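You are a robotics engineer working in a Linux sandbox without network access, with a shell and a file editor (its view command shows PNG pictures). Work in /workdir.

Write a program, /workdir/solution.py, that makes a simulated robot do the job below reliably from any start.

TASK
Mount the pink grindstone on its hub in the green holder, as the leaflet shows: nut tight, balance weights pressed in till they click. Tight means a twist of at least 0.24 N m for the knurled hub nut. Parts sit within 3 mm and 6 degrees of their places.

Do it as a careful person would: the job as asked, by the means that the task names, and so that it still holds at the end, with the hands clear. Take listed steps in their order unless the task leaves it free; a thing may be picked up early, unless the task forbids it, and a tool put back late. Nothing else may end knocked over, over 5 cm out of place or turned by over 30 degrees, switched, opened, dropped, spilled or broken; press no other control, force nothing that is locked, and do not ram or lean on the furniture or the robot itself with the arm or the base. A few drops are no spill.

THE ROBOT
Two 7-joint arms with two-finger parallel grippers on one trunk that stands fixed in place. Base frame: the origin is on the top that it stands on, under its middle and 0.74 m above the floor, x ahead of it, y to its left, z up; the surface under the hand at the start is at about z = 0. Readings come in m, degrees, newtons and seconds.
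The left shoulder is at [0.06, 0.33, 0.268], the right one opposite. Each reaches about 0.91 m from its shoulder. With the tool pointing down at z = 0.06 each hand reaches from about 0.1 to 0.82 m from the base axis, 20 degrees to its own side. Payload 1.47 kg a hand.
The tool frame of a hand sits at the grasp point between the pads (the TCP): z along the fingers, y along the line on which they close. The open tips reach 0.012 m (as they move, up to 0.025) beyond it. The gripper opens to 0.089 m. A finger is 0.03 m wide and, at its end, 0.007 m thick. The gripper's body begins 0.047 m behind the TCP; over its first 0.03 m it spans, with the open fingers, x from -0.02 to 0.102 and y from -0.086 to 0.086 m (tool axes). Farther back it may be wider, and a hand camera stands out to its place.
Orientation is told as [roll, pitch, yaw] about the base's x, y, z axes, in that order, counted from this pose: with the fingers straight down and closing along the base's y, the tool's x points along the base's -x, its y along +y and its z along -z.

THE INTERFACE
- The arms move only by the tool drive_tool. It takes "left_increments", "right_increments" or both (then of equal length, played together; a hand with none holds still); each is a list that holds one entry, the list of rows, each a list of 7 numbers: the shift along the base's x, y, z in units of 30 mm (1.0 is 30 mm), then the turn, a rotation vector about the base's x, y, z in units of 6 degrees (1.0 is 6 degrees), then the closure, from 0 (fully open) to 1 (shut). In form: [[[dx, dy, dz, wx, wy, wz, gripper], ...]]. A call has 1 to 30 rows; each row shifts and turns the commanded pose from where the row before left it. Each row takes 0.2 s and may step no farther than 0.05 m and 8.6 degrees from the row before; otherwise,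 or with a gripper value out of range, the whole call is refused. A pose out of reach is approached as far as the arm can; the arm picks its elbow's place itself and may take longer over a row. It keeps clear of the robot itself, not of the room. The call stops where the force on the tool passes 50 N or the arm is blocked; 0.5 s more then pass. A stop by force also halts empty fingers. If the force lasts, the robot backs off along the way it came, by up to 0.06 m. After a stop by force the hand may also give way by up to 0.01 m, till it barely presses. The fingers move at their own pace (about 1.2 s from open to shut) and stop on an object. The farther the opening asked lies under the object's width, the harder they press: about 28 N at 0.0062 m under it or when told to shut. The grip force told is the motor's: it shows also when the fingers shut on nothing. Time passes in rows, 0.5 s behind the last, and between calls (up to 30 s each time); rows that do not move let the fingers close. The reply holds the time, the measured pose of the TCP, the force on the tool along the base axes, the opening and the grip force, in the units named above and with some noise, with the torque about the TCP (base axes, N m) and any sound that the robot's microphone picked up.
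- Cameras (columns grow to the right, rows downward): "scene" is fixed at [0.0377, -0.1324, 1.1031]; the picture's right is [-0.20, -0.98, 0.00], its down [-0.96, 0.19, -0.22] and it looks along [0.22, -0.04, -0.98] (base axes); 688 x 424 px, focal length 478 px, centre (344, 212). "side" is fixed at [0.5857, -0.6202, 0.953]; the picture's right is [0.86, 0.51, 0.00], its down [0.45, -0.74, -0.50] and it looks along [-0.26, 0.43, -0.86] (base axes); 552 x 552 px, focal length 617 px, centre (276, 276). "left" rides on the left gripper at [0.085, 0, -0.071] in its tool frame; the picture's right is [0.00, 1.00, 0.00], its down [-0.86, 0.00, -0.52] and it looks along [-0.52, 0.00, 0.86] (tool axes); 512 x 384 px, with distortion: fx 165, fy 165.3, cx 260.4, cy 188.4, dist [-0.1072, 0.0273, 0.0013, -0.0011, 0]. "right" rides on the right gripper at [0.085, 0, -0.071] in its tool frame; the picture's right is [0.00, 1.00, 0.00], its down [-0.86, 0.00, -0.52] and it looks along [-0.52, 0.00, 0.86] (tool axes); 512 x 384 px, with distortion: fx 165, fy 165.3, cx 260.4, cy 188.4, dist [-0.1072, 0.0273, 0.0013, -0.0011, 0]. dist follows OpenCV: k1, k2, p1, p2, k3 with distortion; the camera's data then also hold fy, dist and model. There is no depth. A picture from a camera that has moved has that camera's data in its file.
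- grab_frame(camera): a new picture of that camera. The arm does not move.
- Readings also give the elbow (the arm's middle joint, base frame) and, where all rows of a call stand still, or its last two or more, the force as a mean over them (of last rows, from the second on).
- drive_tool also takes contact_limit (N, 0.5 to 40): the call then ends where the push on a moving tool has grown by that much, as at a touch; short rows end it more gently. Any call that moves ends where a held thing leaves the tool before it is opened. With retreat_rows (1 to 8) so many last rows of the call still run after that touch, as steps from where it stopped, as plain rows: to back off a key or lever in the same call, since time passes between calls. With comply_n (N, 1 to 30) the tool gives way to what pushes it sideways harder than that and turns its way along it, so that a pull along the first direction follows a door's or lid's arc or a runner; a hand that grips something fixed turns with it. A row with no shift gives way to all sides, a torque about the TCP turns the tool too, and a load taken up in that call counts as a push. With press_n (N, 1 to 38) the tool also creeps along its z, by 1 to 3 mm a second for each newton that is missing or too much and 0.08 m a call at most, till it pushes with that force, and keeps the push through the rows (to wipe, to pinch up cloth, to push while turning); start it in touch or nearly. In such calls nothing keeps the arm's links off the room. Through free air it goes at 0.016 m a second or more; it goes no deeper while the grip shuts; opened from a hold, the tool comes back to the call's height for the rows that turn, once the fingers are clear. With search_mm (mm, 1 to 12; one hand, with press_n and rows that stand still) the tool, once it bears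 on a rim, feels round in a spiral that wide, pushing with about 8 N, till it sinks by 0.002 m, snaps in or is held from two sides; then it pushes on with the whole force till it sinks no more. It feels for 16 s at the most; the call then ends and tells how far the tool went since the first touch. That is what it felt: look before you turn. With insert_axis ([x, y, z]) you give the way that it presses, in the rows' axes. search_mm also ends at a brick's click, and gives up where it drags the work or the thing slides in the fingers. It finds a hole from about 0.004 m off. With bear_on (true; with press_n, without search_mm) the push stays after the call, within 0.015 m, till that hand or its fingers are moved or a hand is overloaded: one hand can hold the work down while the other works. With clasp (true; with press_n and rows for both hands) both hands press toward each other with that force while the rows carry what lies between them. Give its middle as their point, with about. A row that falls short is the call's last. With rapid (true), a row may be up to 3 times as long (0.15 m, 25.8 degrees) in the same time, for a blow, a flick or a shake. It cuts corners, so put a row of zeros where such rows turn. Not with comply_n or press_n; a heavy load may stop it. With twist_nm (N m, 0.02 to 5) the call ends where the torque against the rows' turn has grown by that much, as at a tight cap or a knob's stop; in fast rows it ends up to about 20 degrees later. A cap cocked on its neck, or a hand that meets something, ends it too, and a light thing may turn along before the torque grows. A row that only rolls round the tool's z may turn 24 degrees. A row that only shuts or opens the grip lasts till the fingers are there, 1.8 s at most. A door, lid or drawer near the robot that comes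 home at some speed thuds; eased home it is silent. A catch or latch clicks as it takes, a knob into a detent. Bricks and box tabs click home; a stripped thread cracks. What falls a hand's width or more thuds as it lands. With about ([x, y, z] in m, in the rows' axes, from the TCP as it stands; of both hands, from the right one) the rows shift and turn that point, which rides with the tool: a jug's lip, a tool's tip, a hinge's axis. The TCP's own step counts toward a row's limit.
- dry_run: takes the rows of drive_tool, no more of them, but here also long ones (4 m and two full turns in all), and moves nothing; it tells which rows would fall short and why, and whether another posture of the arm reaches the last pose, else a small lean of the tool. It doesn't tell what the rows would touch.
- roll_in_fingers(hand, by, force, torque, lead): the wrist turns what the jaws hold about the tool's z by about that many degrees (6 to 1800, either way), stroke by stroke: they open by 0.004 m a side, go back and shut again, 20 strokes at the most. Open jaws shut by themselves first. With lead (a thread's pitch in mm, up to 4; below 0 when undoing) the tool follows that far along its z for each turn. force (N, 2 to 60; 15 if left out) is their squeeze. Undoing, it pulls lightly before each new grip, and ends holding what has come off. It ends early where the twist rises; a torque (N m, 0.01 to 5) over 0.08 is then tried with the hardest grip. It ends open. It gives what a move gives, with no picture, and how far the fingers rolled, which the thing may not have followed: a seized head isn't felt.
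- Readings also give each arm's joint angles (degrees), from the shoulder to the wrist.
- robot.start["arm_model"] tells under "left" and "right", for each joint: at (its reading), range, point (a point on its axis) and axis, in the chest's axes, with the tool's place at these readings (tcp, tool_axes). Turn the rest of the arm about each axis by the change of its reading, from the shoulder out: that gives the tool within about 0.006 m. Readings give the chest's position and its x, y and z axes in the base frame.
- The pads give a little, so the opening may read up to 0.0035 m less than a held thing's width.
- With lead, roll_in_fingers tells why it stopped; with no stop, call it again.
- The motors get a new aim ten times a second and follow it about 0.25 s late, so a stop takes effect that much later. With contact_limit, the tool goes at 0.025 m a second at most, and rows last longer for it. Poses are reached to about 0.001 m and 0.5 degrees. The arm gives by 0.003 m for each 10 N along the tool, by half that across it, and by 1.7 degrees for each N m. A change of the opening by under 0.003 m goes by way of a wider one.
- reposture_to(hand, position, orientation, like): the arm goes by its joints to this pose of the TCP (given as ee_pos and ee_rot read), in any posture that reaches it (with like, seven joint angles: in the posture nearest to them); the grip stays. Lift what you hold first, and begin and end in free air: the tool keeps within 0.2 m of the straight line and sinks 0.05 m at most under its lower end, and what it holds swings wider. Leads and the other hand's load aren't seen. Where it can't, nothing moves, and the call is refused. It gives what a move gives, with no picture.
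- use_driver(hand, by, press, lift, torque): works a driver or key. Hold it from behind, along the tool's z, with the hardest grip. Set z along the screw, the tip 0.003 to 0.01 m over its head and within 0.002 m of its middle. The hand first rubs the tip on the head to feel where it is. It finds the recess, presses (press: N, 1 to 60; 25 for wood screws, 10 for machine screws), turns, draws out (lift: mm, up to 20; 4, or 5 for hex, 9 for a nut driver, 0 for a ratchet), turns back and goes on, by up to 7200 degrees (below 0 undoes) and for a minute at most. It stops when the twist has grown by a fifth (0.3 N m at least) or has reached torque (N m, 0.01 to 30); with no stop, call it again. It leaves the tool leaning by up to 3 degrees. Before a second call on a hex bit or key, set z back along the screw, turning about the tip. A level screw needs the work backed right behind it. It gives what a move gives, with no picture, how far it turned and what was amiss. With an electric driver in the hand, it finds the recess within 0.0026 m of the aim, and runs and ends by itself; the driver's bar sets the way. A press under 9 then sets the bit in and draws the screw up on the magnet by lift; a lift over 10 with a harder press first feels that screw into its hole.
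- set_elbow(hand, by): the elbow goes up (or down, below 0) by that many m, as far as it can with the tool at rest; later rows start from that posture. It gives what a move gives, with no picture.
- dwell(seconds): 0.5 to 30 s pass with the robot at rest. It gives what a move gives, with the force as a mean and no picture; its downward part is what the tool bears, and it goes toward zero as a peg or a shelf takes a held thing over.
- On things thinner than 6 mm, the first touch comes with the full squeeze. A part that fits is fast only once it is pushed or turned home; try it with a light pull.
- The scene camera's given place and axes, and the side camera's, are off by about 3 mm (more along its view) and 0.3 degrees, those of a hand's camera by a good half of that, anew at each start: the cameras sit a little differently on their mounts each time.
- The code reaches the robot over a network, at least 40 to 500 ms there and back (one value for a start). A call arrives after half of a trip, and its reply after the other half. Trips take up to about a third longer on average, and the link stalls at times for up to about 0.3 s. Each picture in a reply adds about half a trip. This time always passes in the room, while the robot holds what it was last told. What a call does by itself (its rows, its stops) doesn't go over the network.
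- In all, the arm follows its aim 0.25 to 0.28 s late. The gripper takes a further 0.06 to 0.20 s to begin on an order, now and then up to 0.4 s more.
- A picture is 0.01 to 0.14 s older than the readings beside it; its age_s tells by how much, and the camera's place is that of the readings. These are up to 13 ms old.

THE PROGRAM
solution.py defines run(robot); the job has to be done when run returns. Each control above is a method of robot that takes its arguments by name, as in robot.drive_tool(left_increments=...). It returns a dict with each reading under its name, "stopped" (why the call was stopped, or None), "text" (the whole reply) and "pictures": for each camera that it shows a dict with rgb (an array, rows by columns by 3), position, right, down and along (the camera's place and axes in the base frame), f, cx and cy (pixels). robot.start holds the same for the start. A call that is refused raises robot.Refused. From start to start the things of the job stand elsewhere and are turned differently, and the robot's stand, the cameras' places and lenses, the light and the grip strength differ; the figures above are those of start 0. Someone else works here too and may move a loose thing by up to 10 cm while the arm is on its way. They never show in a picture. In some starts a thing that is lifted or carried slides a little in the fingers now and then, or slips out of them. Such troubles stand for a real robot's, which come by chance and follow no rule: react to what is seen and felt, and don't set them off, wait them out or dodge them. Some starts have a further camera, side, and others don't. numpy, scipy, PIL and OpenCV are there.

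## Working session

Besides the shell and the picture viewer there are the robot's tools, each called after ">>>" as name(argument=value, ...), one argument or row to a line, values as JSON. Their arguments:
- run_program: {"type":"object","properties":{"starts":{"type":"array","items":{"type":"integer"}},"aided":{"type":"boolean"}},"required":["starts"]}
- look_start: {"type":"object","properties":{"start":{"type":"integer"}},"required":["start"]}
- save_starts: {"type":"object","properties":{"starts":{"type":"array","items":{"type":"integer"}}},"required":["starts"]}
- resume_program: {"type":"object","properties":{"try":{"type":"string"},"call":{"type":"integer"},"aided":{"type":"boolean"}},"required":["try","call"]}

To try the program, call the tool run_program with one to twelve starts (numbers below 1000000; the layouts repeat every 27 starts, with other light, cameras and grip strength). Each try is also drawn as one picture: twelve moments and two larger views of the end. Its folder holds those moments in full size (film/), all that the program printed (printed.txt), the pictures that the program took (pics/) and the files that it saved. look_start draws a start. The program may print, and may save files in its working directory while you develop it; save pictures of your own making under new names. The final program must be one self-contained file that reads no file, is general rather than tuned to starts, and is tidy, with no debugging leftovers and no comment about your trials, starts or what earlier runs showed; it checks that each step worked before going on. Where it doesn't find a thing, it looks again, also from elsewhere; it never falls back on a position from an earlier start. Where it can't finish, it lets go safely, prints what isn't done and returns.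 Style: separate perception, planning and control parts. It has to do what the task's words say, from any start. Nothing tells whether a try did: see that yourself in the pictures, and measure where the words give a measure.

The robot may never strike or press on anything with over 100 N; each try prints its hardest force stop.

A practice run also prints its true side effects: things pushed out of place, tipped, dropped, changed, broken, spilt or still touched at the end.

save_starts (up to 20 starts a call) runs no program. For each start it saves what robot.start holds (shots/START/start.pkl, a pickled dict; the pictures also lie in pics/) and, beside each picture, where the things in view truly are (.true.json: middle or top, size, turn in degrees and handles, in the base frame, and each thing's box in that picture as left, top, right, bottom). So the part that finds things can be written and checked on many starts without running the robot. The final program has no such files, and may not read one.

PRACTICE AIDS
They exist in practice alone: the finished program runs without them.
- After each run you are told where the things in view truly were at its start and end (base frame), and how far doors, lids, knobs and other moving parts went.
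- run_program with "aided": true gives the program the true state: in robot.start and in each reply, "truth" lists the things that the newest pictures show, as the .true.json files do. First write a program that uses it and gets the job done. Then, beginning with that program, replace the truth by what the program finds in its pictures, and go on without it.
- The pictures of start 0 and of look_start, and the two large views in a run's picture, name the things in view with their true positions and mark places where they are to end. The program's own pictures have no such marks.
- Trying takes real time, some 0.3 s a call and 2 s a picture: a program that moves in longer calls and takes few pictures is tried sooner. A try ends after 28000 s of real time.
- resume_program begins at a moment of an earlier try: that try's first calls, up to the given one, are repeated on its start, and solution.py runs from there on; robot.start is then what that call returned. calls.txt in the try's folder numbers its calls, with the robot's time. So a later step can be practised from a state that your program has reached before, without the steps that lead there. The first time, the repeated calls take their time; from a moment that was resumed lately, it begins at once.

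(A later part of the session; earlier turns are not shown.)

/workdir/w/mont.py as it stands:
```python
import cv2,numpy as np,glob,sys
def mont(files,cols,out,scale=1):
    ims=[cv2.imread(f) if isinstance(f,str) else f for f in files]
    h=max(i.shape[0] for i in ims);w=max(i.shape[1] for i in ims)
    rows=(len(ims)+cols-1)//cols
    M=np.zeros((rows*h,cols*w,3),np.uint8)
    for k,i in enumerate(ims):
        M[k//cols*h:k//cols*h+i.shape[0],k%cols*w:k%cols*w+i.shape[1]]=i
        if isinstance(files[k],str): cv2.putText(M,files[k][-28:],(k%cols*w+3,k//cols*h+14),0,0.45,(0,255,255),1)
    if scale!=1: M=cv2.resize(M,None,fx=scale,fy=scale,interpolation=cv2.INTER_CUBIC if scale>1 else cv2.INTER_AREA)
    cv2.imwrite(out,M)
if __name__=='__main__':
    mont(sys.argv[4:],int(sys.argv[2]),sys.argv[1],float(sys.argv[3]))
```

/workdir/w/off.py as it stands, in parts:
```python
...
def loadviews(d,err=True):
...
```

```bash
cd /workdir; cat src/p6_control.py w/dbg.py w/collect.py w/off.py w/plan_test.py
```

```text
# ======================================================================================
# Control: the robot's moves and readings
# ======================================================================================

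ROW_SECONDS, ROW_SHIFT, ROW_TURN, MOST_ROWS = 0.2, 0.03, 6.0, 30


def eased(count):
    """Shares of a way, row by row, that start and end gently and then rest for a row."""
    share = np.append(np.arange(1, count + 1) / count, 1.0)
    return share * share * (3 - 2 * share)


class Rig:
    """The robot with its latest readings."""

    def __init__(self, robot):
        self.robot, self.state = robot, robot.start
        self.chains = {hand: Chain(robot.start, hand) for hand in HANDS}
        self.asked_opening = {hand: self.opening(hand) for hand in HANDS}
        self.mount_errors, self.bench_colours = {}, {}
        self.sounds = []

    def position(self, hand):
        return np.array(self.state[hand + "_ee_pos"])

    def rotation(self, hand):
        return Rotation.from_euler("xyz", self.state[hand + "_ee_rot"], degrees=True).as_matrix() @ TOOL_DOWN

    def opening(self, hand):
        return float(np.clip(self.state[hand + "_gripper_width"], 0, FULL_OPENING))

    def force(self, hand):
        return np.array(self.state[hand + "_contact_force"])

    def moment(self, hand):
        return np.array(self.state[hand + "_moment"])

    def joints(self):
        return {hand: np.array(self.state[hand + "_joint angles"]) for hand in HANDS}

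    def stance(self, hand):
        return Stance(hand, self.position(hand), self.rotation(hand), self.joints()[hand])

    def call(self, control, **arguments):
        """Calls a control, keeps its readings and sounds, and gives its reply."""
        reply = getattr(self.robot, control)(**arguments)
        self.state = {**self.state, **reply}
        self.sounds += [line for line in reply["text"].splitlines() if line.startswith("heard")]
        return reply

    def view(self, camera, picture):
        links = np.vstack([MAST] + [np.vstack([self.chains[hand].column, self.chains[hand].links(joints)[0]])
                                    for hand, joints in self.joints().items()])
        hands = [(self.position(hand), self.rotation(hand), hand_boxes(self.opening(hand), self.opening(hand)))
                 for hand in HANDS]
        view = View(camera, picture, links, hands, self.bench_colours.get(camera))
        self.bench_colours[camera] = view.bench_colour
        view.remount(self.mount_errors.get(camera, np.zeros(6)))
        return view

    def look(self, camera):
        return self.view(camera, self.call("grab_frame", camera=camera)["pictures"][camera])

    def rest(self, seconds=0.5):
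        self.call("dwell", seconds=seconds)

    def rows(self, hand, positions, rotations):
        """The rows that take a hand from where it is through the given poses."""
        positions = np.vstack([self.position(hand), positions])
        rotations = np.concatenate([self.rotation(hand)[None], rotations])
        turns = Rotation.from_matrix(rotations[1:] @ rotations[:-1].transpose(0, 2, 1)).as_rotvec(degrees=True)
        closure = np.full(len(turns), 1 - self.asked_opening[hand] / FULL_OPENING)
        return np.column_stack([np.diff(positions, axis=0) / ROW_SHIFT, turns / ROW_TURN, closure]).tolist()

    def follow(self, paths, **options):
        """Takes each hand along its path of poses; gives the reason if that was stopped."""
        rows = {hand: self.rows(hand, *path) for hand, path in paths.items()}
        for first in range(0, len(next(iter(rows.values()))), MOST_ROWS):
            batch = {hand + "_increments": [rows[hand][first:first + MOST_ROWS]] for hand in rows}
            stopped = self.call("drive_tool", **batch, **options)["stopped"]
            if stopped:
                return stopped
        return None

    def line(self, hand, position, rotation, shares):
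        start, axes = self.position(hand), self.rotation(hand)
        twist = np.zeros(3) if rotation is None else Rotation.from_matrix(rotation @ axes.T).as_rotvec(degrees=True)
        return start + np.outer(shares, position - start), turn(np.outer(shares, twist)) @ axes

    def move(self, hand, position, rotation=None, speed=0.1, **options):
        """A straight move that starts and ends gently."""
        angle = 0.0 if rotation is None else Rotation.from_matrix(rotation @ self.rotation(hand).T).magnitude()
        count = max(np.linalg.norm(position - self.position(hand)) / (speed * ROW_SECONDS), np.degrees(angle) / 4.5)
        return self.follow({hand: self.line(hand, position, rotation, eased(int(count) + 2))}, **options)

    def shift(self, hand, way, **options):
        return self.move(hand, self.position(hand) + way, **options)

    def feel(self, hands, way, force, speed=0.008):
        """Moves hands at an even pace till a touch; tells whether there was one."""
        count = int(np.linalg.norm(way) / (speed * ROW_SECONDS)) + 1
        shares = np.arange(1, count + 1) / count
        paths = {hand: self.line(hand, self.position(hand) + way, None, shares) for hand in hands}
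        return self.follow(paths, contact_limit=force) is not None

    def stand(self, hand, count, **options):
        """Rows that do not move."""
        return self.follow({hand: self.line(hand, self.position(hand), None, np.ones(count))}, **options)

    def set_opening(self, hand, opening):
        opening = float(np.clip(opening, 0, FULL_OPENING))
        if abs(opening - self.asked_opening[hand]) > 1e-4:
            self.asked_opening[hand] = opening
            self.stand(hand, 1)

    def reaches(self, hand, position, rotation):
        """Whether the robot itself finds a straight move within its reach."""
        rows = self.rows(hand, *self.line(hand, position, rotation, np.linspace(0.1, 1, 10)))
        return "every row is in reach" in self.robot.dry_run(**{hand + "_increments": [rows]})["text"]

    def reposture(self, stance):
        """Goes to a stance by the joints; tells whether the robot took that on."""
        angles = Rotation.from_matrix(stance.rotation @ TOOL_DOWN).as_euler("xyz", degrees=True)
        try:
            self.call("reposture_to", hand=stance.hand, position=stance.position.tolist(),
                      orientation=angles.tolist(), like=stance.joints.tolist())
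        except self.robot.Refused:
            return False
        return True


class Pilot:
    """Takes the arms from stance to stance, and keeps track of what they hold."""

    def __init__(self, rig, planner):
        self.rig, self.planner = rig, planner
        self.held = dict.fromkeys(HANDS)

    def go(self, goal, other_stays=False):
        hand, rig = goal.hand, self.rig
        for _ in range(3):
            idle = self.planner.arm_spheres(other(hand), rig.joints()[other(hand)])
            routes = self.planner.routes(rig.stance(hand), goal, rig.opening(hand), self.held[hand],
                                         idle if other_stays else idle[:0])
            for route in itertools.islice(routes, 12):
                if not other_stays:
                    postures = sweep([rig.joints()[hand]] + [stance.joints for stance in route])
                    swept = self.planner.arm_spheres(hand, postures)
                    self.make_way(other(hand), np.vstack([swept, swept - [0, 0, 0.1, 0]]))
                if rig.reposture(route[0]):
                    if all(self.is_at(before) and rig.reposture(stance) for before, stance in zip(route, route[1:])):
                        if self.is_at(goal):
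                            return
                    break
            if self.held[hand] is not None and not self.holds(hand):
                return
        raise Trouble(f"the {hand} arm finds no way to {goal.position.round(3)}")

    def is_at(self, stance):
        return np.linalg.norm(self.rig.position(stance.hand) - stance.position) < 0.01

    def holds(self, hand):
        """Whether the opening still fits the held part."""
        return abs(self.rig.opening(hand) - self.held[hand].shape.grip_width + 0.0005) < 0.002

    def make_way(self, hand, needed):
        """Moves an idle arm aside if it is near the space that the other one needs."""
        def room(stance):
            return sphere_gaps(self.planner.arm_spheres(hand, stance.joints), needed).min()

        present = self.rig.stance(hand)
        if room(present) < 0.06:
            rests = [replace(rest, cost=rest.cost - 30 * min(room(rest), 0.2)) for rest in self.planner.rests(hand)]
            best = cheapest(rests, self.rig.joints())
            if room(best) > room(present) + 0.01:
                self.go(best, other_stays=True)

# ---- development wrapper ----
import pickle, time, traceback
np.set_printoptions(precision=4, suppress=True, linewidth=200)
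DBG = {'n': 0, 'calls': 0, 'truth': {}, 'tag': ''}
_call, _view = Rig.call, Rig.view
def _dcall(self, control, **a):
    t0 = time.time()
    try:
        r = _call(self, control, **a)
    except self.robot.Refused as e:
        print('   REFUSED', control, a if control != 'drive_tool' else '', str(e)[:300]); raise
    DBG['calls'] += 1
    if control == 'grab_frame':
        DBG['truth'] = r.get('truth')
        return r
    hs = [h for h in HANDS if h + '_increments' in a or a.get('hand') == h]
    for h in hs:
        print(f"   {r['time_s']:6.1f} {control[:5]} {h[0]}", {k: v for k, v in a.items() if not k.endswith('ments') and k not in ('hand', 'position', 'orientation', 'like', 'about')} or '',
              r[h + '_ee_pos'], r[h + '_ee_rot'], 'F', r[h + '_contact_force'], 'Mz', r[h + '_moment'][2], 'w', r[h + '_gripper_width'], r[h + '_gripper_force'],
              ('dq%.0f' % np.abs(np.array(a['like']) - r[h + '_joint angles']).max()) if 'like' in a else '', 'STOP ' + r['stopped'] if r['stopped'] else '')
    for l in r['text'].split('\n'):
        if l and not l.startswith(('left_', 'right_', 'chest', 'time_s', 'stopped')) and 'joints allow' not in l: print('      >', l[:250])
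    return r
def _dview(self, camera, picture):
    v = _view(self, camera, picture)
    truth = DBG['truth'] if DBG['calls'] else self.robot.start.get('truth')
    v.id = DBG['n']; DBG['n'] += 1; v.truth = truth
    p = {k: x for k, x in picture.items() if k != 'rgb'}; p['png'] = cv2.imencode('.png', picture['rgb'])[1].tobytes()
    pickle.dump(dict(camera=camera, picture=p, links=v.links, hands=v.hands, colour=v.bench_colour, error=self.mount_errors.get(camera), truth=truth, tag=DBG['tag'], time=self.state['time_s']), open(f'v{v.id:03d}.pkl', 'wb'))
    print(f'   view {v.id} {camera} {DBG["tag"]}')
    return v
Rig.call, Rig.view = _dcall, _dview
KIND = {'wheel hub': 'hub', 'blue card blotter': 'blotter', 'pink grindstone': 'stone', 'outer flange': 'flange', 'knurled hub nut': 'nut', 'brass balance weight': 'weight'}
def truepart(t):
    k = KIND[t['name']]; c = np.array(t['centre'])
    if t['tilt'] > 45:
        ax = heading(float(t['yaw'])); return Part(k, c - ax * SHAPES[k].height / 2, ax)
    return Part(k, np.array([c[0], c[1], t['foot_top_z'][0]]))

def run(robot):
    print('real', time.time())
    rig = Rig(robot)
    views = [rig.view(c, p) for c, p in robot.start['pictures'].items()]
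    holder = find_holder(views); leaflet = find_leaflet(views, holder)
    holder.yaw = leaflet.yaw + wrap(holder.yaw - leaflet.yaw, 90)
    bench = Bench(holder, leaflet); planner = Planner(rig.chains, bench); pilot = Pilot(rig, planner)
    bench.stands.append(spheres(holder.to_base(lattice(spaced(-0.3, 0.45, 0.04), spaced(-0.6, 0.6, 0.04), [0.06])), 0.02))
    bench.stands.append(spheres(holder.to_base(lattice(spaced(0.2, 0.45, 0.04), spaced(-0.6, 0.6, 0.04), [0.1])), 0.02))
    for hand, sides in (('left', (0.38, 0.2)), ('right', (-0.33, -0.17))):
        toward = unit((rig.chains[hand].shoulder - holder.origin) * [1, 1, 0])
        DBG['tag'] = 'survey'
        for side in sides:
            eyes = holder.to_base([[d, side * k, 0.27] for d, k in ((-0.04, 1), (0.03, 1), (-0.04, 0.8), (0.08, 0.8), (0, 0.5))])
            pilot.go(cheapest(planner.outlooks(hand, eyes, (5, 20), FULL_OPENING), rig.joints())); rig.rest()
            views.append(rig.look(hand))
        DBG['tag'] = 'calib'
        st = planner.stances(hand, np.tile(holder.origin + 0.12 * UP, (24, 1)), tool_rotation(0, YAWS), np.zeros(3), hand_boxes(FULL_OPENING, FULL_OPENING), planner.obstacles(), least=0.012)
        q7 = rig.joints()[hand][6]
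        for want in np.sign(q7) * np.array([120, 0, -120]):
            pilot.go(min(st, key=lambda s: abs(s.joints[6] - want))); rig.rest()
            views.append(rig.look(hand))
        DBG['tag'] = 'fixed'
        views.append(rig.look('scene'))
    bench.holder, rig.mount_errors = calibrate(views, holder)
    print('CALIB', bench.holder, rig.mount_errors)
    pickle.dump(dict(holder=(bench.holder.origin, bench.holder.yaw), leaflet=(leaflet.origin, leaflet.yaw), errors=rig.mount_errors), open('calib.pkl', 'wb'))
    T = {}
    for v in views:
        for t in v.truth: T[t['name'], tuple(np.round(np.array(t['centre'][:2]) / 0.002))] = t
    bench.stands = []
    bench.fixtures['crate'] = Place(holder.to_base([0.338, -0.41, 0]), holder.yaw + 3)
    for t in T.values():
        n = t['name'].split()[-1]
        if t['name'] in KIND and all(level_gap(p.middle, np.array(t['centre'])) > 0.005 for p in bench.parts): bench.parts.append(truepart(t))
        if n in ('block', 'board'): bench.fixtures[n] = Place(np.array([*t['centre'][:2], 0]), t['yaw'])
    for part in bench.parts:
        if part.kind == 'stone': continue
        plan = planner.picking(part)
        print('PART', part, plan and plan[0])
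        if not plan: continue
        stance, held = plan; hand = stance.hand
        rig.set_opening(hand, part.shape.grip_width + JAW_ROOM)
        pilot.go(stance); rig.rest()
        DBG['tag'] = 'hover ' + part.kind; rig.look(hand)
        grasp = part.foot - stance.rotation @ held.foot
        if not rig.reaches(hand, grasp, stance.rotation):
            print('NOREACH', robot.dry_run(**{hand + '_increments': [rig.rows(hand, *rig.line(hand, grasp, stance.rotation, np.linspace(0.1, 1, 10)))]})['text']); continue
        rig.move(hand, grasp + backing(stance.rotation, 0.05 if part.kind == 'hub' else 0.035), stance.rotation)
        DBG['tag'] = 'near ' + part.kind; rig.look(hand)
        rig.move(hand, stance.position, stance.rotation)
    print('real', time.time())
import glob,pickle,json,sys,time
exec(''.join(open(f).read() for f in sorted(glob.glob('/workdir/src/p[0-9]*.py'))))
from mont import mont
np.set_printoptions(precision=3,suppress=True,linewidth=200)
LAY=pickle.load(open('/workdir/w/layouts.pkl','rb'))
KIND={'wheel hub':'hub','blue card blotter':'blotter','pink grindstone':'stone','outer flange':'flange','knurled hub nut':'nut','brass balance weight':'weight'}
def rpy(e): return Rotation.from_euler('xyz',e,degrees=True).as_matrix()@TOOL_DOWN
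def mkview(c,p,S,ch,bc=None):
    links=np.vstack([MAST]+[ch[h].column for h in HANDS]+[ch[h].links(np.array(S[h+'_joint angles']))[0] for h in HANDS])
    v=View(c,p,links,[(np.array(S[h+'_ee_pos']),rpy(S[h+'_ee_rot']),hand_boxes(S[h+'_gripper_width'],S[h+'_gripper_width'])) for h in HANDS],bc); v.rgb=p['rgb']; return v
def startviews(s):
    S=pickle.load(open(f'/workdir/shots/{s}/start.pkl','rb')); ch={h:Chain(S,h) for h in HANDS}
    return S,[mkview(c,p,S,ch) for c,p in S['pictures'].items()]
def truepart(t):
    k=KIND[t['name']];c=np.array(t['centre'])
    if t['tilt']>45:
        ax=heading(float(t['yaw']));return Part(k,c-ax*SHAPES[k].height/2,ax)
    return Part(k,np.array([c[0],c[1],t['foot_top_z'][0]]))
def truebench(s):
    l=LAY[s];lf=[t for t in l['T'] if t['name']=='leaflet'][0]
    b=Bench(Place(np.array([*l['H'],0]),l['yaw']),Place(np.array([*lf['centre'][:2],0])-heading(lf['yaw']+90.)*0.0965,lf['yaw']+90))
    b.fixtures['crate']=Place(b.holder.to_base([0.338,-0.41,0]),l['yaw']+3)
    for t in l['T']:
        if t['name'] in KIND: b.parts.append(truepart(t))
        n=t['name'].split()[-1]
        if n in('block','board'): b.fixtures[n]=Place(np.array([*t['centre'][:2],0]),t['yaw'])
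        if n=='rest': b.stands.append(spheres(np.array([*t['centre'][:2],0.025])+0.026*heading(YAWS),0.01))
    return b
def yp(R): return round(float(wrap(azimuth(R[:,1])-90))),round(float(np.degrees(np.arctan2(R[2,0],-R[2,2]))))
def loadviews(d,err=True):
    V=[]
    try: E=pickle.load(open(d+'/calib.pkl','rb'))
    except FileNotFoundError: E=None
    for f in sorted(glob.glob(d+'/v[0-9]*.pkl')):
        r=pickle.load(open(f,'rb'));p=r['picture'];p['rgb']=cv2.imdecode(np.frombuffer(p['png'],np.uint8),1)
        v=View(r['camera'],p,r['links'],r['hands'],r['colour']);v.rgb=p['rgb'];v.truth=r['truth'];v.tag=r['tag'];v.id=int(f[-7:-4]);v.rec=r
        if err and E and v.camera in E['errors']: v.remount(E['errors'][v.camera])
        V.append(v)
    return V,E
from off import *
for s in (map(int,sys.argv[1:]) if sys.argv[1:] else LAY):
    S=pickle.load(open(f'/workdir/shots/{s}/start.pkl','rb')); ch={h:Chain(S,h) for h in HANDS}
    b=truebench(s);P=Planner(ch,b);H=b.holder.origin;t0=time.time();out=[]
    for k,z in (('hub',HUB_SEAT),('blotter',LOWER_BLOTTER_SEAT),('stone',STONE_SEAT),('blotter',UPPER_BLOTTER_SEAT),('flange',FLANGE_SEAT),('nut',NUT_SEAT),('weight',0),('weight',1),('weight',2)):
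        if not b.loose(k): continue
        p=b.loose(k)[0]
        if k=='stone':
            r=P.cradling(p);out.append('st:'+(f"{r.opening} {r.touch} {r.bearings['left']},{r.bearings['right']-180} {r.swing}" if r else 'NONE'))
        else:
            seats=(lambda held:[(H+HOLE_CIRCLE*heading(a)+WEIGHT_SEAT*UP,a+180*(held.middle[0]<0)) for a in b.holder.yaw+np.array([60.,180,300])]) if k=='weight' else (lambda held:[(H+z*UP,y) for y in YAWS])
            r=P.picking(p,seats);out.append(k[:2]+':'+(f'{r[0].hand[0]}{yp(r[0].rotation)[1]} c{r[0].cost:.1f}' if r else f'NONE{(b.holder.to_local(p.foot)*1000).round()[:2]}'))
        p.mounted=True;p.foot=H+(z if k!='weight' else 0.079)*UP;p.axis=UP
    print(s,' | '.join(out),round(time.time()-t0),flush=True)
```

View /workdir/start0/pics/000_scene.png

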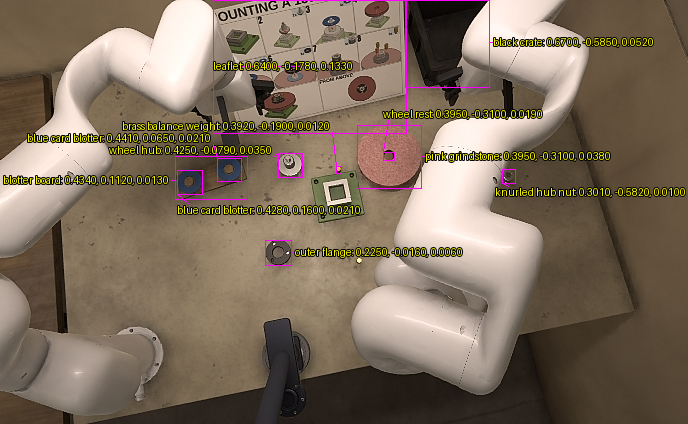

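```bash
cd /workdir/w; cat mont.py; ls ../runs ../runs/011_start3 | head -70; cat > t.py <<'E'
from off import *
V,E=loadviews('../runs/011_start3');V2,E2=loadviews('../runs/011_start16')
for v in V: print(v.id,v.camera,v.tag,v.origin)
ims=[v.rgb for v in V+V2 if v.tag=='calib']
im=np.vstack([np.hstack(ims[i:i+3]) for i in range(0,12,3)])
cv2.imwrite('a.png',im[...,::-1])
E
python3 t.py
```

```text
import cv2,numpy as np,glob,sys
def mont(files,cols,out,scale=1):
    ims=[cv2.imread(f) if isinstance(f,str) else f for f in files]
    h=max(i.shape[0] for i in ims);w=max(i.shape[1] for i in ims)
    rows=(len(ims)+cols-1)//cols
    M=np.zeros((rows*h,cols*w,3),np.uint8)
    for k,i in enumerate(ims):
        M[k//cols*h:k//cols*h+i.shape[0],k%cols*w:k%cols*w+i.shape[1]]=i
        if isinstance(files[k],str): cv2.putText(M,files[k][-28:],(k%cols*w+3,k//cols*h+14),0,0.45,(0,255,255),1)
    if scale!=1: M=cv2.resize(M,None,fx=scale,fy=scale,interpolation=cv2.INTER_CUBIC if scale>1 else cv2.INTER_AREA)
    cv2.imwrite(out,M)
if __name__=='__main__':
    mont(sys.argv[4:],int(sys.argv[2]),sys.argv[1],float(sys.argv[3]))
../runs:
003_start0
004_start10
005_start10
006_start10
007_start10
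008_start10
009_start10
010_start10
011_start16
011_start3

../runs/011_start3:
calib.pkl
calls.txt
film
film.png
pics
printed.txt
solution.py
v000.pkl
v001.pkl
v002.pkl
v003.pkl
v004.pkl
v005.pkl
v006.pkl
v007.pkl
v008.pkl
v009.pkl
v010.pkl
v011.pkl
v012.pkl
v013.pkl
v014.pkl
v015.pkl
v016.pkl
v017.pkl
v018.pkl
v019.pkl
v020.pkl
v021.pkl
v022.pkl
v023.pkl
v024.pkl
v025.pkl
v026.pkl
v027.pkl
v028.pkl
v029.pkl
v030.pkl
v031.pkl
0 scene  [0.083 0.019 1.076]
1 right  [ 0.312 -0.246  0.349]
2 left  [0.28  0.135 0.386]
3 side  [-0.124 -0.527  0.819]
4 left survey [0.288 0.301 0.27 ]
5 left survey [0.287 0.121 0.27 ]
6 left calib [ 0.242 -0.077  0.191]
7 left calib [ 0.373 -0.153  0.191]
8 left calib [ 0.372 -0.001  0.191]
9 scene fixed [0.083 0.019 1.076]
10 right survey [ 0.283 -0.405  0.267]
11 right survey [ 0.284 -0.25   0.267]
12 right calib [ 0.248 -0.059  0.188]
13 right calib [ 0.383 -0.016  0.189]
14 right calib [ 0.353 -0.154  0.188]
15 scene fixed [0.083 0.019 1.076]
16 right hover hub [0.203 0.353 0.267]
17 right near hub [0.193 0.371 0.194]
18 left hover blotter [0.494 0.365 0.211]
19 left near blotter [0.494 0.365 0.143]
20 right hover blotter [0.414 0.309 0.209]
21 right near blotter [0.411 0.308 0.141]
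22 left hover flange [0.373 0.144 0.218]
23 left near flange [0.373 0.144 0.13 ]
24 left hover nut [ 0.185 -0.096  0.224]
25 left near nut [ 0.187 -0.096  0.134]
26 left hover weight [ 0.311 -0.044  0.229]
27 left near weight [ 0.309 -0.044  0.142]
28 left hover weight [ 0.107 -0.116  0.229]
29 left near weight [ 0.108 -0.115  0.142]
30 right hover weight [ 0.396 -0.427  0.227]
31 right near weight [ 0.395 -0.427  0.138]
```

View /workdir/w/a.png

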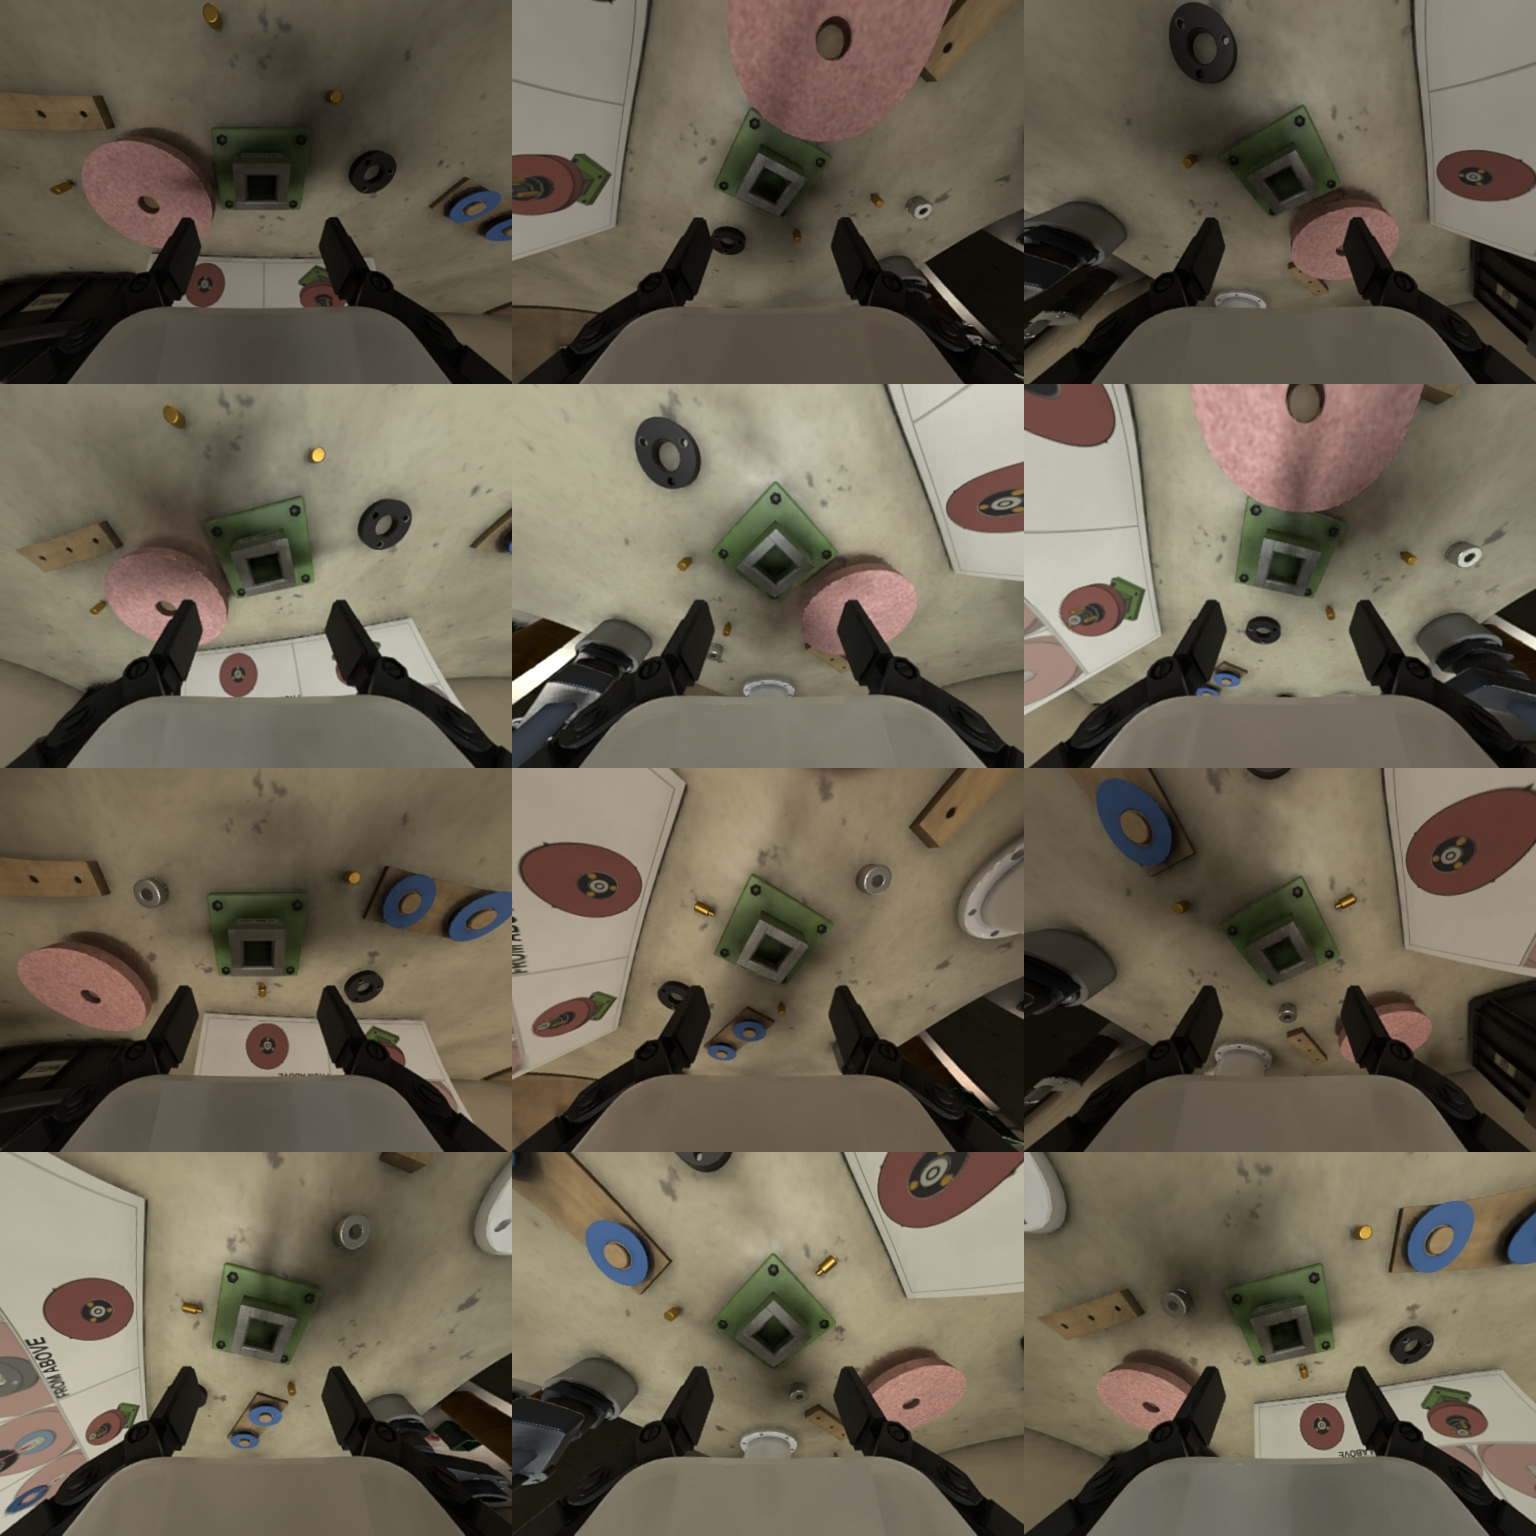

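```bash
cd /workdir; sed -n 50,100p runs/011_start3/printed.txt | cut -c1-170; sed -n 1,200p w/lib0.py | head -90
```

```text
   view 19 left near blotter
     70.7 drive l  [0.4161, 0.3222, 0.1411] [0.4, -0.1, -150.0] F [0.2, 1.0, -0.4] Mz 0.02 w 0.0721 0.1  
PART Part(kind='blotter', foot=array([0.376, 0.235, 0.02 ]), axis=array([0., 0., 1.]), mounted=False) Stance(hand='right', position=array([0.376 , 0.235 , 0.1402]), rotat
       [ 0.866, -0.5  ,  0.   ],
       [ 0.   ,  0.   , -1.   ]]), joints=array([60.7826, 39.7653, -0.001 , 74.9044, -0.001 , 65.3234,  0.7924]), cost=np.float64(1.1072590849040933))
     72.7 drive r  [0.3298, -0.3296, 0.3081] [-0.1, 0.0, 180.0] F [0.2, 0.0, 0.5] Mz 0.01 w 0.0719 0.0  
     74.4 repos l  [0.2662, 0.5039, 0.3078] [0.0, 0.2, -140.0] F [0.4, 0.6, -0.1] Mz 0.0 w 0.0721 0.1 dq1 
     77.6 repos r  [0.3768, 0.2348, 0.1404] [0.2, -0.1, -120.1] F [0.7, 0.0, -1.2] Mz 0.02 w 0.0719 0.2 dq1 
   view 20 right hover blotter
     81.5 drive r  [0.3743, 0.2348, 0.0726] [-0.1, 0.2, -120.0] F [-0.5, 0.6, 0.0] Mz 0.0 w 0.0719 0.0  
   view 21 right near blotter
     83.5 drive r  [0.3771, 0.2349, 0.1404] [-0.1, 0.2, -120.0] F [-0.4, 0.4, -0.8] Mz 0.0 w 0.0719 0.1  
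PART Part(kind='flange', foot=array([0.329, 0.069, 0.   ]), axis=array([0., 0., 1.]), mounted=False) Stance(hand='left', position=array([0.329 , 0.069 , 0.1467]), rotatio
       [ 0.866, -0.5  ,  0.   ],
       [ 0.   ,  0.   , -1.   ]]), joints=array([ 44.1416, -11.6019,  -0.0003, 143.6956,   0.002 ,  47.9065, 104.1334]), cost=np.float64(0.0534273915860355))
     86.0 repos r  [0.3137, -0.4228, 0.3083] [-0.4, 0.2, 160.0] F [0.6, 0.4, -1.2] Mz -0.02 w 0.0719 0.0 dq1 
     88.8 repos l  [0.3286, 0.0686, 0.1464] [-0.1, 0.2, -120.2] F [0.3, -0.1, 0.3] Mz -0.03 w 0.0721 0.1 dq2 
   view 22 left hover flange
     92.2 drive l  [0.3286, 0.0693, 0.0586] [0.0, 0.1, -120.1] F [0.2, 0.0, 0.1] Mz 0.02 w 0.0721 0.0  
   view 23 left near flange
     94.3 drive l  [0.3295, 0.0687, 0.1465] [-0.2, -0.2, -119.6] F [0.5, -0.7, 0.7] Mz -0.01 w 0.0721 0.0  
PART Part(kind='nut', foot=array([ 0.109, -0.139,  0.   ]), axis=array([0., 0., 1.]), mounted=False) Stance(hand='left', position=array([ 0.109 , -0.139 ,  0.1527]), rota
       [ 0.5  , -0.866,  0.   ],
       [ 0.   ,  0.   , -1.   ]]), joints=array([ 84.0527,   5.5021,   0.0008, 123.473 ,   0.0032,  51.0251, 114.044 ]), cost=np.float64(0.022236661466220633))
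     95.6 drive l  [0.3295, 0.0687, 0.1464] [-0.2, -0.2, -119.6] F [-0.3, -0.6, -0.3] Mz 0.0 w 0.0439 0.0  
     97.2 repos l  [0.1081, -0.1387, 0.1525] [-0.1, 0.4, -150.0] F [-0.2, 0.6, 0.0] Mz 0.01 w 0.0439 0.0 dq2 
   view 24 left hover nut
    100.5 drive l  [0.1104, -0.1387, 0.0636] [-0.3, -0.2, -149.9] F [-0.2, 0.0, 0.2] Mz 0.01 w 0.0439 0.0  
   view 25 left near nut
    102.7 drive l  [0.1074, -0.1393, 0.1539] [0.3, -0.1, -150.1] F [0.1, -0.2, -0.1] Mz -0.02 w 0.0439 0.1  
PART Part(kind='weight', foot=array([ 0.243, -0.005,  0.   ]), axis=array([0., 0., 1.]), mounted=False) Stance(hand='left', position=array([0.2339, 0.0002, 0.1584]), rota
       [-0.5  , -0.866,  0.   ],
       [ 0.   ,  0.   , -1.   ]]), joints=array([ 62.2065, -13.2305,  -0.0003, 143.0991,   0.002 ,  50.1317,  32.1983]), cost=np.float64(0.061513190638986505))
    104.0 drive l  [0.1074, -0.1393, 0.1538] [0.2, -0.1, -150.1] F [0.5, 0.0, 2.0] Mz -0.03 w 0.026 0.1  
    105.6 repos r  [0.3135, -0.2369, 0.3081] [0.0, 0.0, -160.1] F [1.1, -0.3, -0.3] Mz -0.02 w 0.0719 0.1 dq1 
    108.0 repos l  [0.2339, 0.0004, 0.1582] [0.0, -0.1, 150.0] F [-0.3, 0.5, -0.1] Mz 0.0 w 0.026 0.0 dq0 
   view 26 left hover weight
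    111.3 drive l  [0.2323, 0.0004, 0.0703] [0.0, -0.1, 150.0] F [-0.5, 1.0, 0.8] Mz -0.01 w 0.026 0.1  
   view 27 left near weight
    113.5 drive l  [0.2349, -0.0002, 0.1586] [0.1, 0.1, 150.0] F [-0.1, 0.1, -1.0] Mz 0.02 w 0.026 0.1  
PART Part(kind='weight', foot=array([ 0.184, -0.115,  0.   ]), axis=array([0., 0., 1.]), mounted=False) Stance(hand='left', position=array([ 0.1945, -0.115 ,  0.1584]), r
       [ 0.,  1.,  0.],
       [ 0.,  0., -1.]]), joints=array([  73.1974,    3.8305,    0.0007,  124.5057,    0.0032,   51.664 , -106.8114]), cost=np.float64(0.022838095763319525))
    114.8 repos r  [0.33, -0.3309, 0.308] [-0.4, -0.1, 180.0] F [-0.2, 0.1, -0.3] Mz -0.01 w 0.0719 0.0 dq0 
    118.3 repos l  [0.1941, -0.1153, 0.1579] [-0.1, -0.2, 0.0] F [-0.3, -0.4, -0.1] Mz 0.01 w 0.026 0.0 dq5 
   view 28 left hover weight
    121.7 drive l  [0.1942, -0.1138, 0.0703] [0.1, 0.2, 0.0] F [-0.4, 0.3, 0.5] Mz -0.01 w 0.026 0.2  
   view 29 left near weight
    123.8 drive l  [0.1955, -0.1157, 0.1585] [0.0, 0.2, 0.1] F [-0.3, -0.4, 0.4] Mz -0.02 w 0.026 0.0  
PART Part(kind='weight', foot=array([ 0.346, -0.35 ,  0.   ]), axis=array([0., 0., 1.]), mounted=False) Stance(hand='right', position=array([ 0.3512, -0.3591,  0.1584]), 
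       [-0.866, -0.5  ,  0.   ],
import numpy as np, cv2, pickle
from scipy.spatial.transform import Rotation as Rot
R0=np.diag([-1.,1,-1])
def rpy(r,p,y): return Rot.from_euler('xyz',[r,p,y],degrees=True).as_matrix()@R0
class B:
    def __init__(s,robot):
        s.r=robot; s.s=robot.start; s.g={'left':0.,'right':0.}; s.n=0; s.truth=robot.start.get('truth')
    def pos(s,h): return np.array(s.s[h+'_ee_pos'])
    def rot(s,h): return rpy(*s.s[h+'_ee_rot'])
    def up(s,o,h=None,say=True):
        s.s=o
        if say and h:
            print(h,'t',o['time_s'],o[h+'_ee_pos'],o[h+'_ee_rot'],'F',o[h+'_contact_force'],'M',o[h+'_moment'],'w',o[h+'_gripper_width'],o[h+'_gripper_force'],'q',o[h+'_joint angles'],'STOP' if o['stopped'] else '',o['stopped'] or '')
            for l in o['text'].split('\n'):
                if not l.startswith(('left_','right_','chest','time_s')): print('   >',l)
        return o
    def rows(s,h,p,R,step=0.04,astep=8):
        p0=s.pos(h);Rc=s.rot(h)
        d=np.array(p)-p0
        w=Rot.from_matrix(R@Rc.T).as_rotvec(degrees=True) if R is not None else np.zeros(3)
        n=int(max(1,np.ceil(np.linalg.norm(d)/step),np.ceil(np.linalg.norm(w)/astep)))
        return [[*(d/n/0.03),*(w/n/6),s.g[h]] for i in range(n)]
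    def move(s,h,p,R=None,g=None,step=0.04,astep=8,**kw):
        if g is not None: s.g[h]=g
        rows=s.rows(h,p,R,step,astep)
        for i in range(0,len(rows),30):
            o=s.up(s.r.drive_tool(**{h+'_increments':[[list(map(float,r)) for r in rows[i:i+30]]]},**kw),h)
            if o['stopped']: break
        return o
    def grip(s,h,g,n=1,**kw):
        s.g[h]=g
        return s.up(s.r.drive_tool(**{h+'_increments':[[[0,0,0,0,0,0,float(g)]]*n]},**kw),h)
    def pic(s,c,name=None):
        o=s.r.grab_frame(camera=c); p=o['pictures'][c]
        name=name or f'p{s.n:02d}'; s.n+=1
        cv2.imwrite(f'{name}_{c}.png',p['rgb'][:,:,::-1]); pickle.dump((p,{k:v for k,v in o.items() if k!='pictures'}),open(f'{name}_{c}.pkl','wb'))
        return p
CAM=np.array([0.085,0,-0.071]); CAX=np.array([-0.5166,0,0.8562])
def campose(target,dist,R):
    return np.array(target)-R@CAX*dist-R@CAM
class Cam:
    def __init__(s,p):
        s.p=p; s.o=np.array(p['position'],float); A=np.array([p['right'],p['down'],p['along']],float)
        u,_,vt=np.linalg.svd(A); s.A=u@vt
        s.K=np.array([[p['f'],0,p['cx']],[0,p.get('fy',p['f']),p['cy']],[0,0,1.]]); s.d=np.array(p.get('dist',np.zeros(5)),float)
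    def proj(s,P):
        P=np.asarray(P,float); q=(P.reshape(-1,3)-s.o)@s.A.T
        return cv2.projectPoints(q,np.zeros(3),np.zeros(3),s.K,s.d)[0].reshape(P.shape[:-1]+(2,))
    def ray(s,uv):
        n=cv2.undistortPointsIter(np.array(uv,float).reshape(-1,1,2),s.K,s.d,None,None,(3,50,1e-9)).reshape(-1,2)
        return np.c_[n,np.ones(len(n))]@s.A
    def onz(s,uv,z):
        r=s.ray(uv); return s.o+r*((z-s.o[2])/r[:,2])[:,None]
    def plane(s,c,ex,ey,half,res):
        t=np.arange(-half,half+1e-9,res); P=np.array(c)+t[None,:,None]*np.array(ex)+t[:,None,None]*np.array(ey)
        uv=s.proj(P).astype(np.float32)
        return cv2.remap(s.p['rgb'],uv[...,0],uv[...,1],cv2.INTER_CUBIC)
class Kin:
    def __init__(s,start,h):
        m=start['arm_model'][h]; C=np.array(start['chest axes']).T; c=np.array(start['chest position'])
        s.q0=np.array(m['at']); s.lim=np.array(m['range']); s.pt=np.array(m['point'])@C.T+c
        s.ax=np.array(m['axis'])@C.T; s.ax/=np.linalg.norm(s.ax,axis=1)[:,None]
        s.tcp=C@np.array(m['tcp'])+c; s.T=C@np.array(m['tool_axes']).T; s.h=h
    def fk(s,q):
        R=np.eye(3);t=np.zeros(3);P=[];A=[]
        Rs=Rot.from_rotvec(s.ax*np.radians(np.array(q)-s.q0)[:,None]).as_matrix()
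        for i in range(7):
            P.append(R@s.pt[i]+t);A.append(R@s.ax[i])
            t=t+R@(s.pt[i]-Rs[i]@s.pt[i]);R=R@Rs[i]
        return R@s.tcp+t,R@s.T,np.array(P),np.array(A)
    def ik(s,p,R,q,w=None):
        q=np.array(q,float); w=np.ones(7) if w is None else np.array(w)
        for i in range(100):
            x,X,P,A=s.fk(q)
            e=np.r_[np.array(p)-x,0.3*Rot.from_matrix(R@X.T).as_rotvec()]
            if np.linalg.norm(e)<1e-4: return q,0
            J=np.r_[np.cross(A,x-P).T,0.3*A.T]*w
            dq=w*(J.T@np.linalg.solve(J@J.T+1e-4*np.eye(6),e)); dq*=min(1,0.3/np.abs(dq).max())
            q=np.clip(q+np.degrees(dq),s.lim[:,0],s.lim[:,1])
        return q,np.linalg.norm(e)
def seed(k,p,R):
    sg=-1 if k.h=='left' else 1
    w=np.array(p)-R[:,2]*0.247; sh=k.pt[0]
    phi=np.degrees(np.arctan2(w[1]-sh[1],w[0]-sh[0])); psi=np.degrees(np.arctan2(-R[0,1],R[1,1]))
    q7=(phi-psi)%360-180
    return np.array([sg*phi,0,0,110,0,70,np.clip(sg*q7,-170,170)])
def go(b,h,p,R):
    k=Kin(b.r.start,h) if 'arm_model' in b.r.start else KIN[h]
    best=None
    for f in (1,-1):
```

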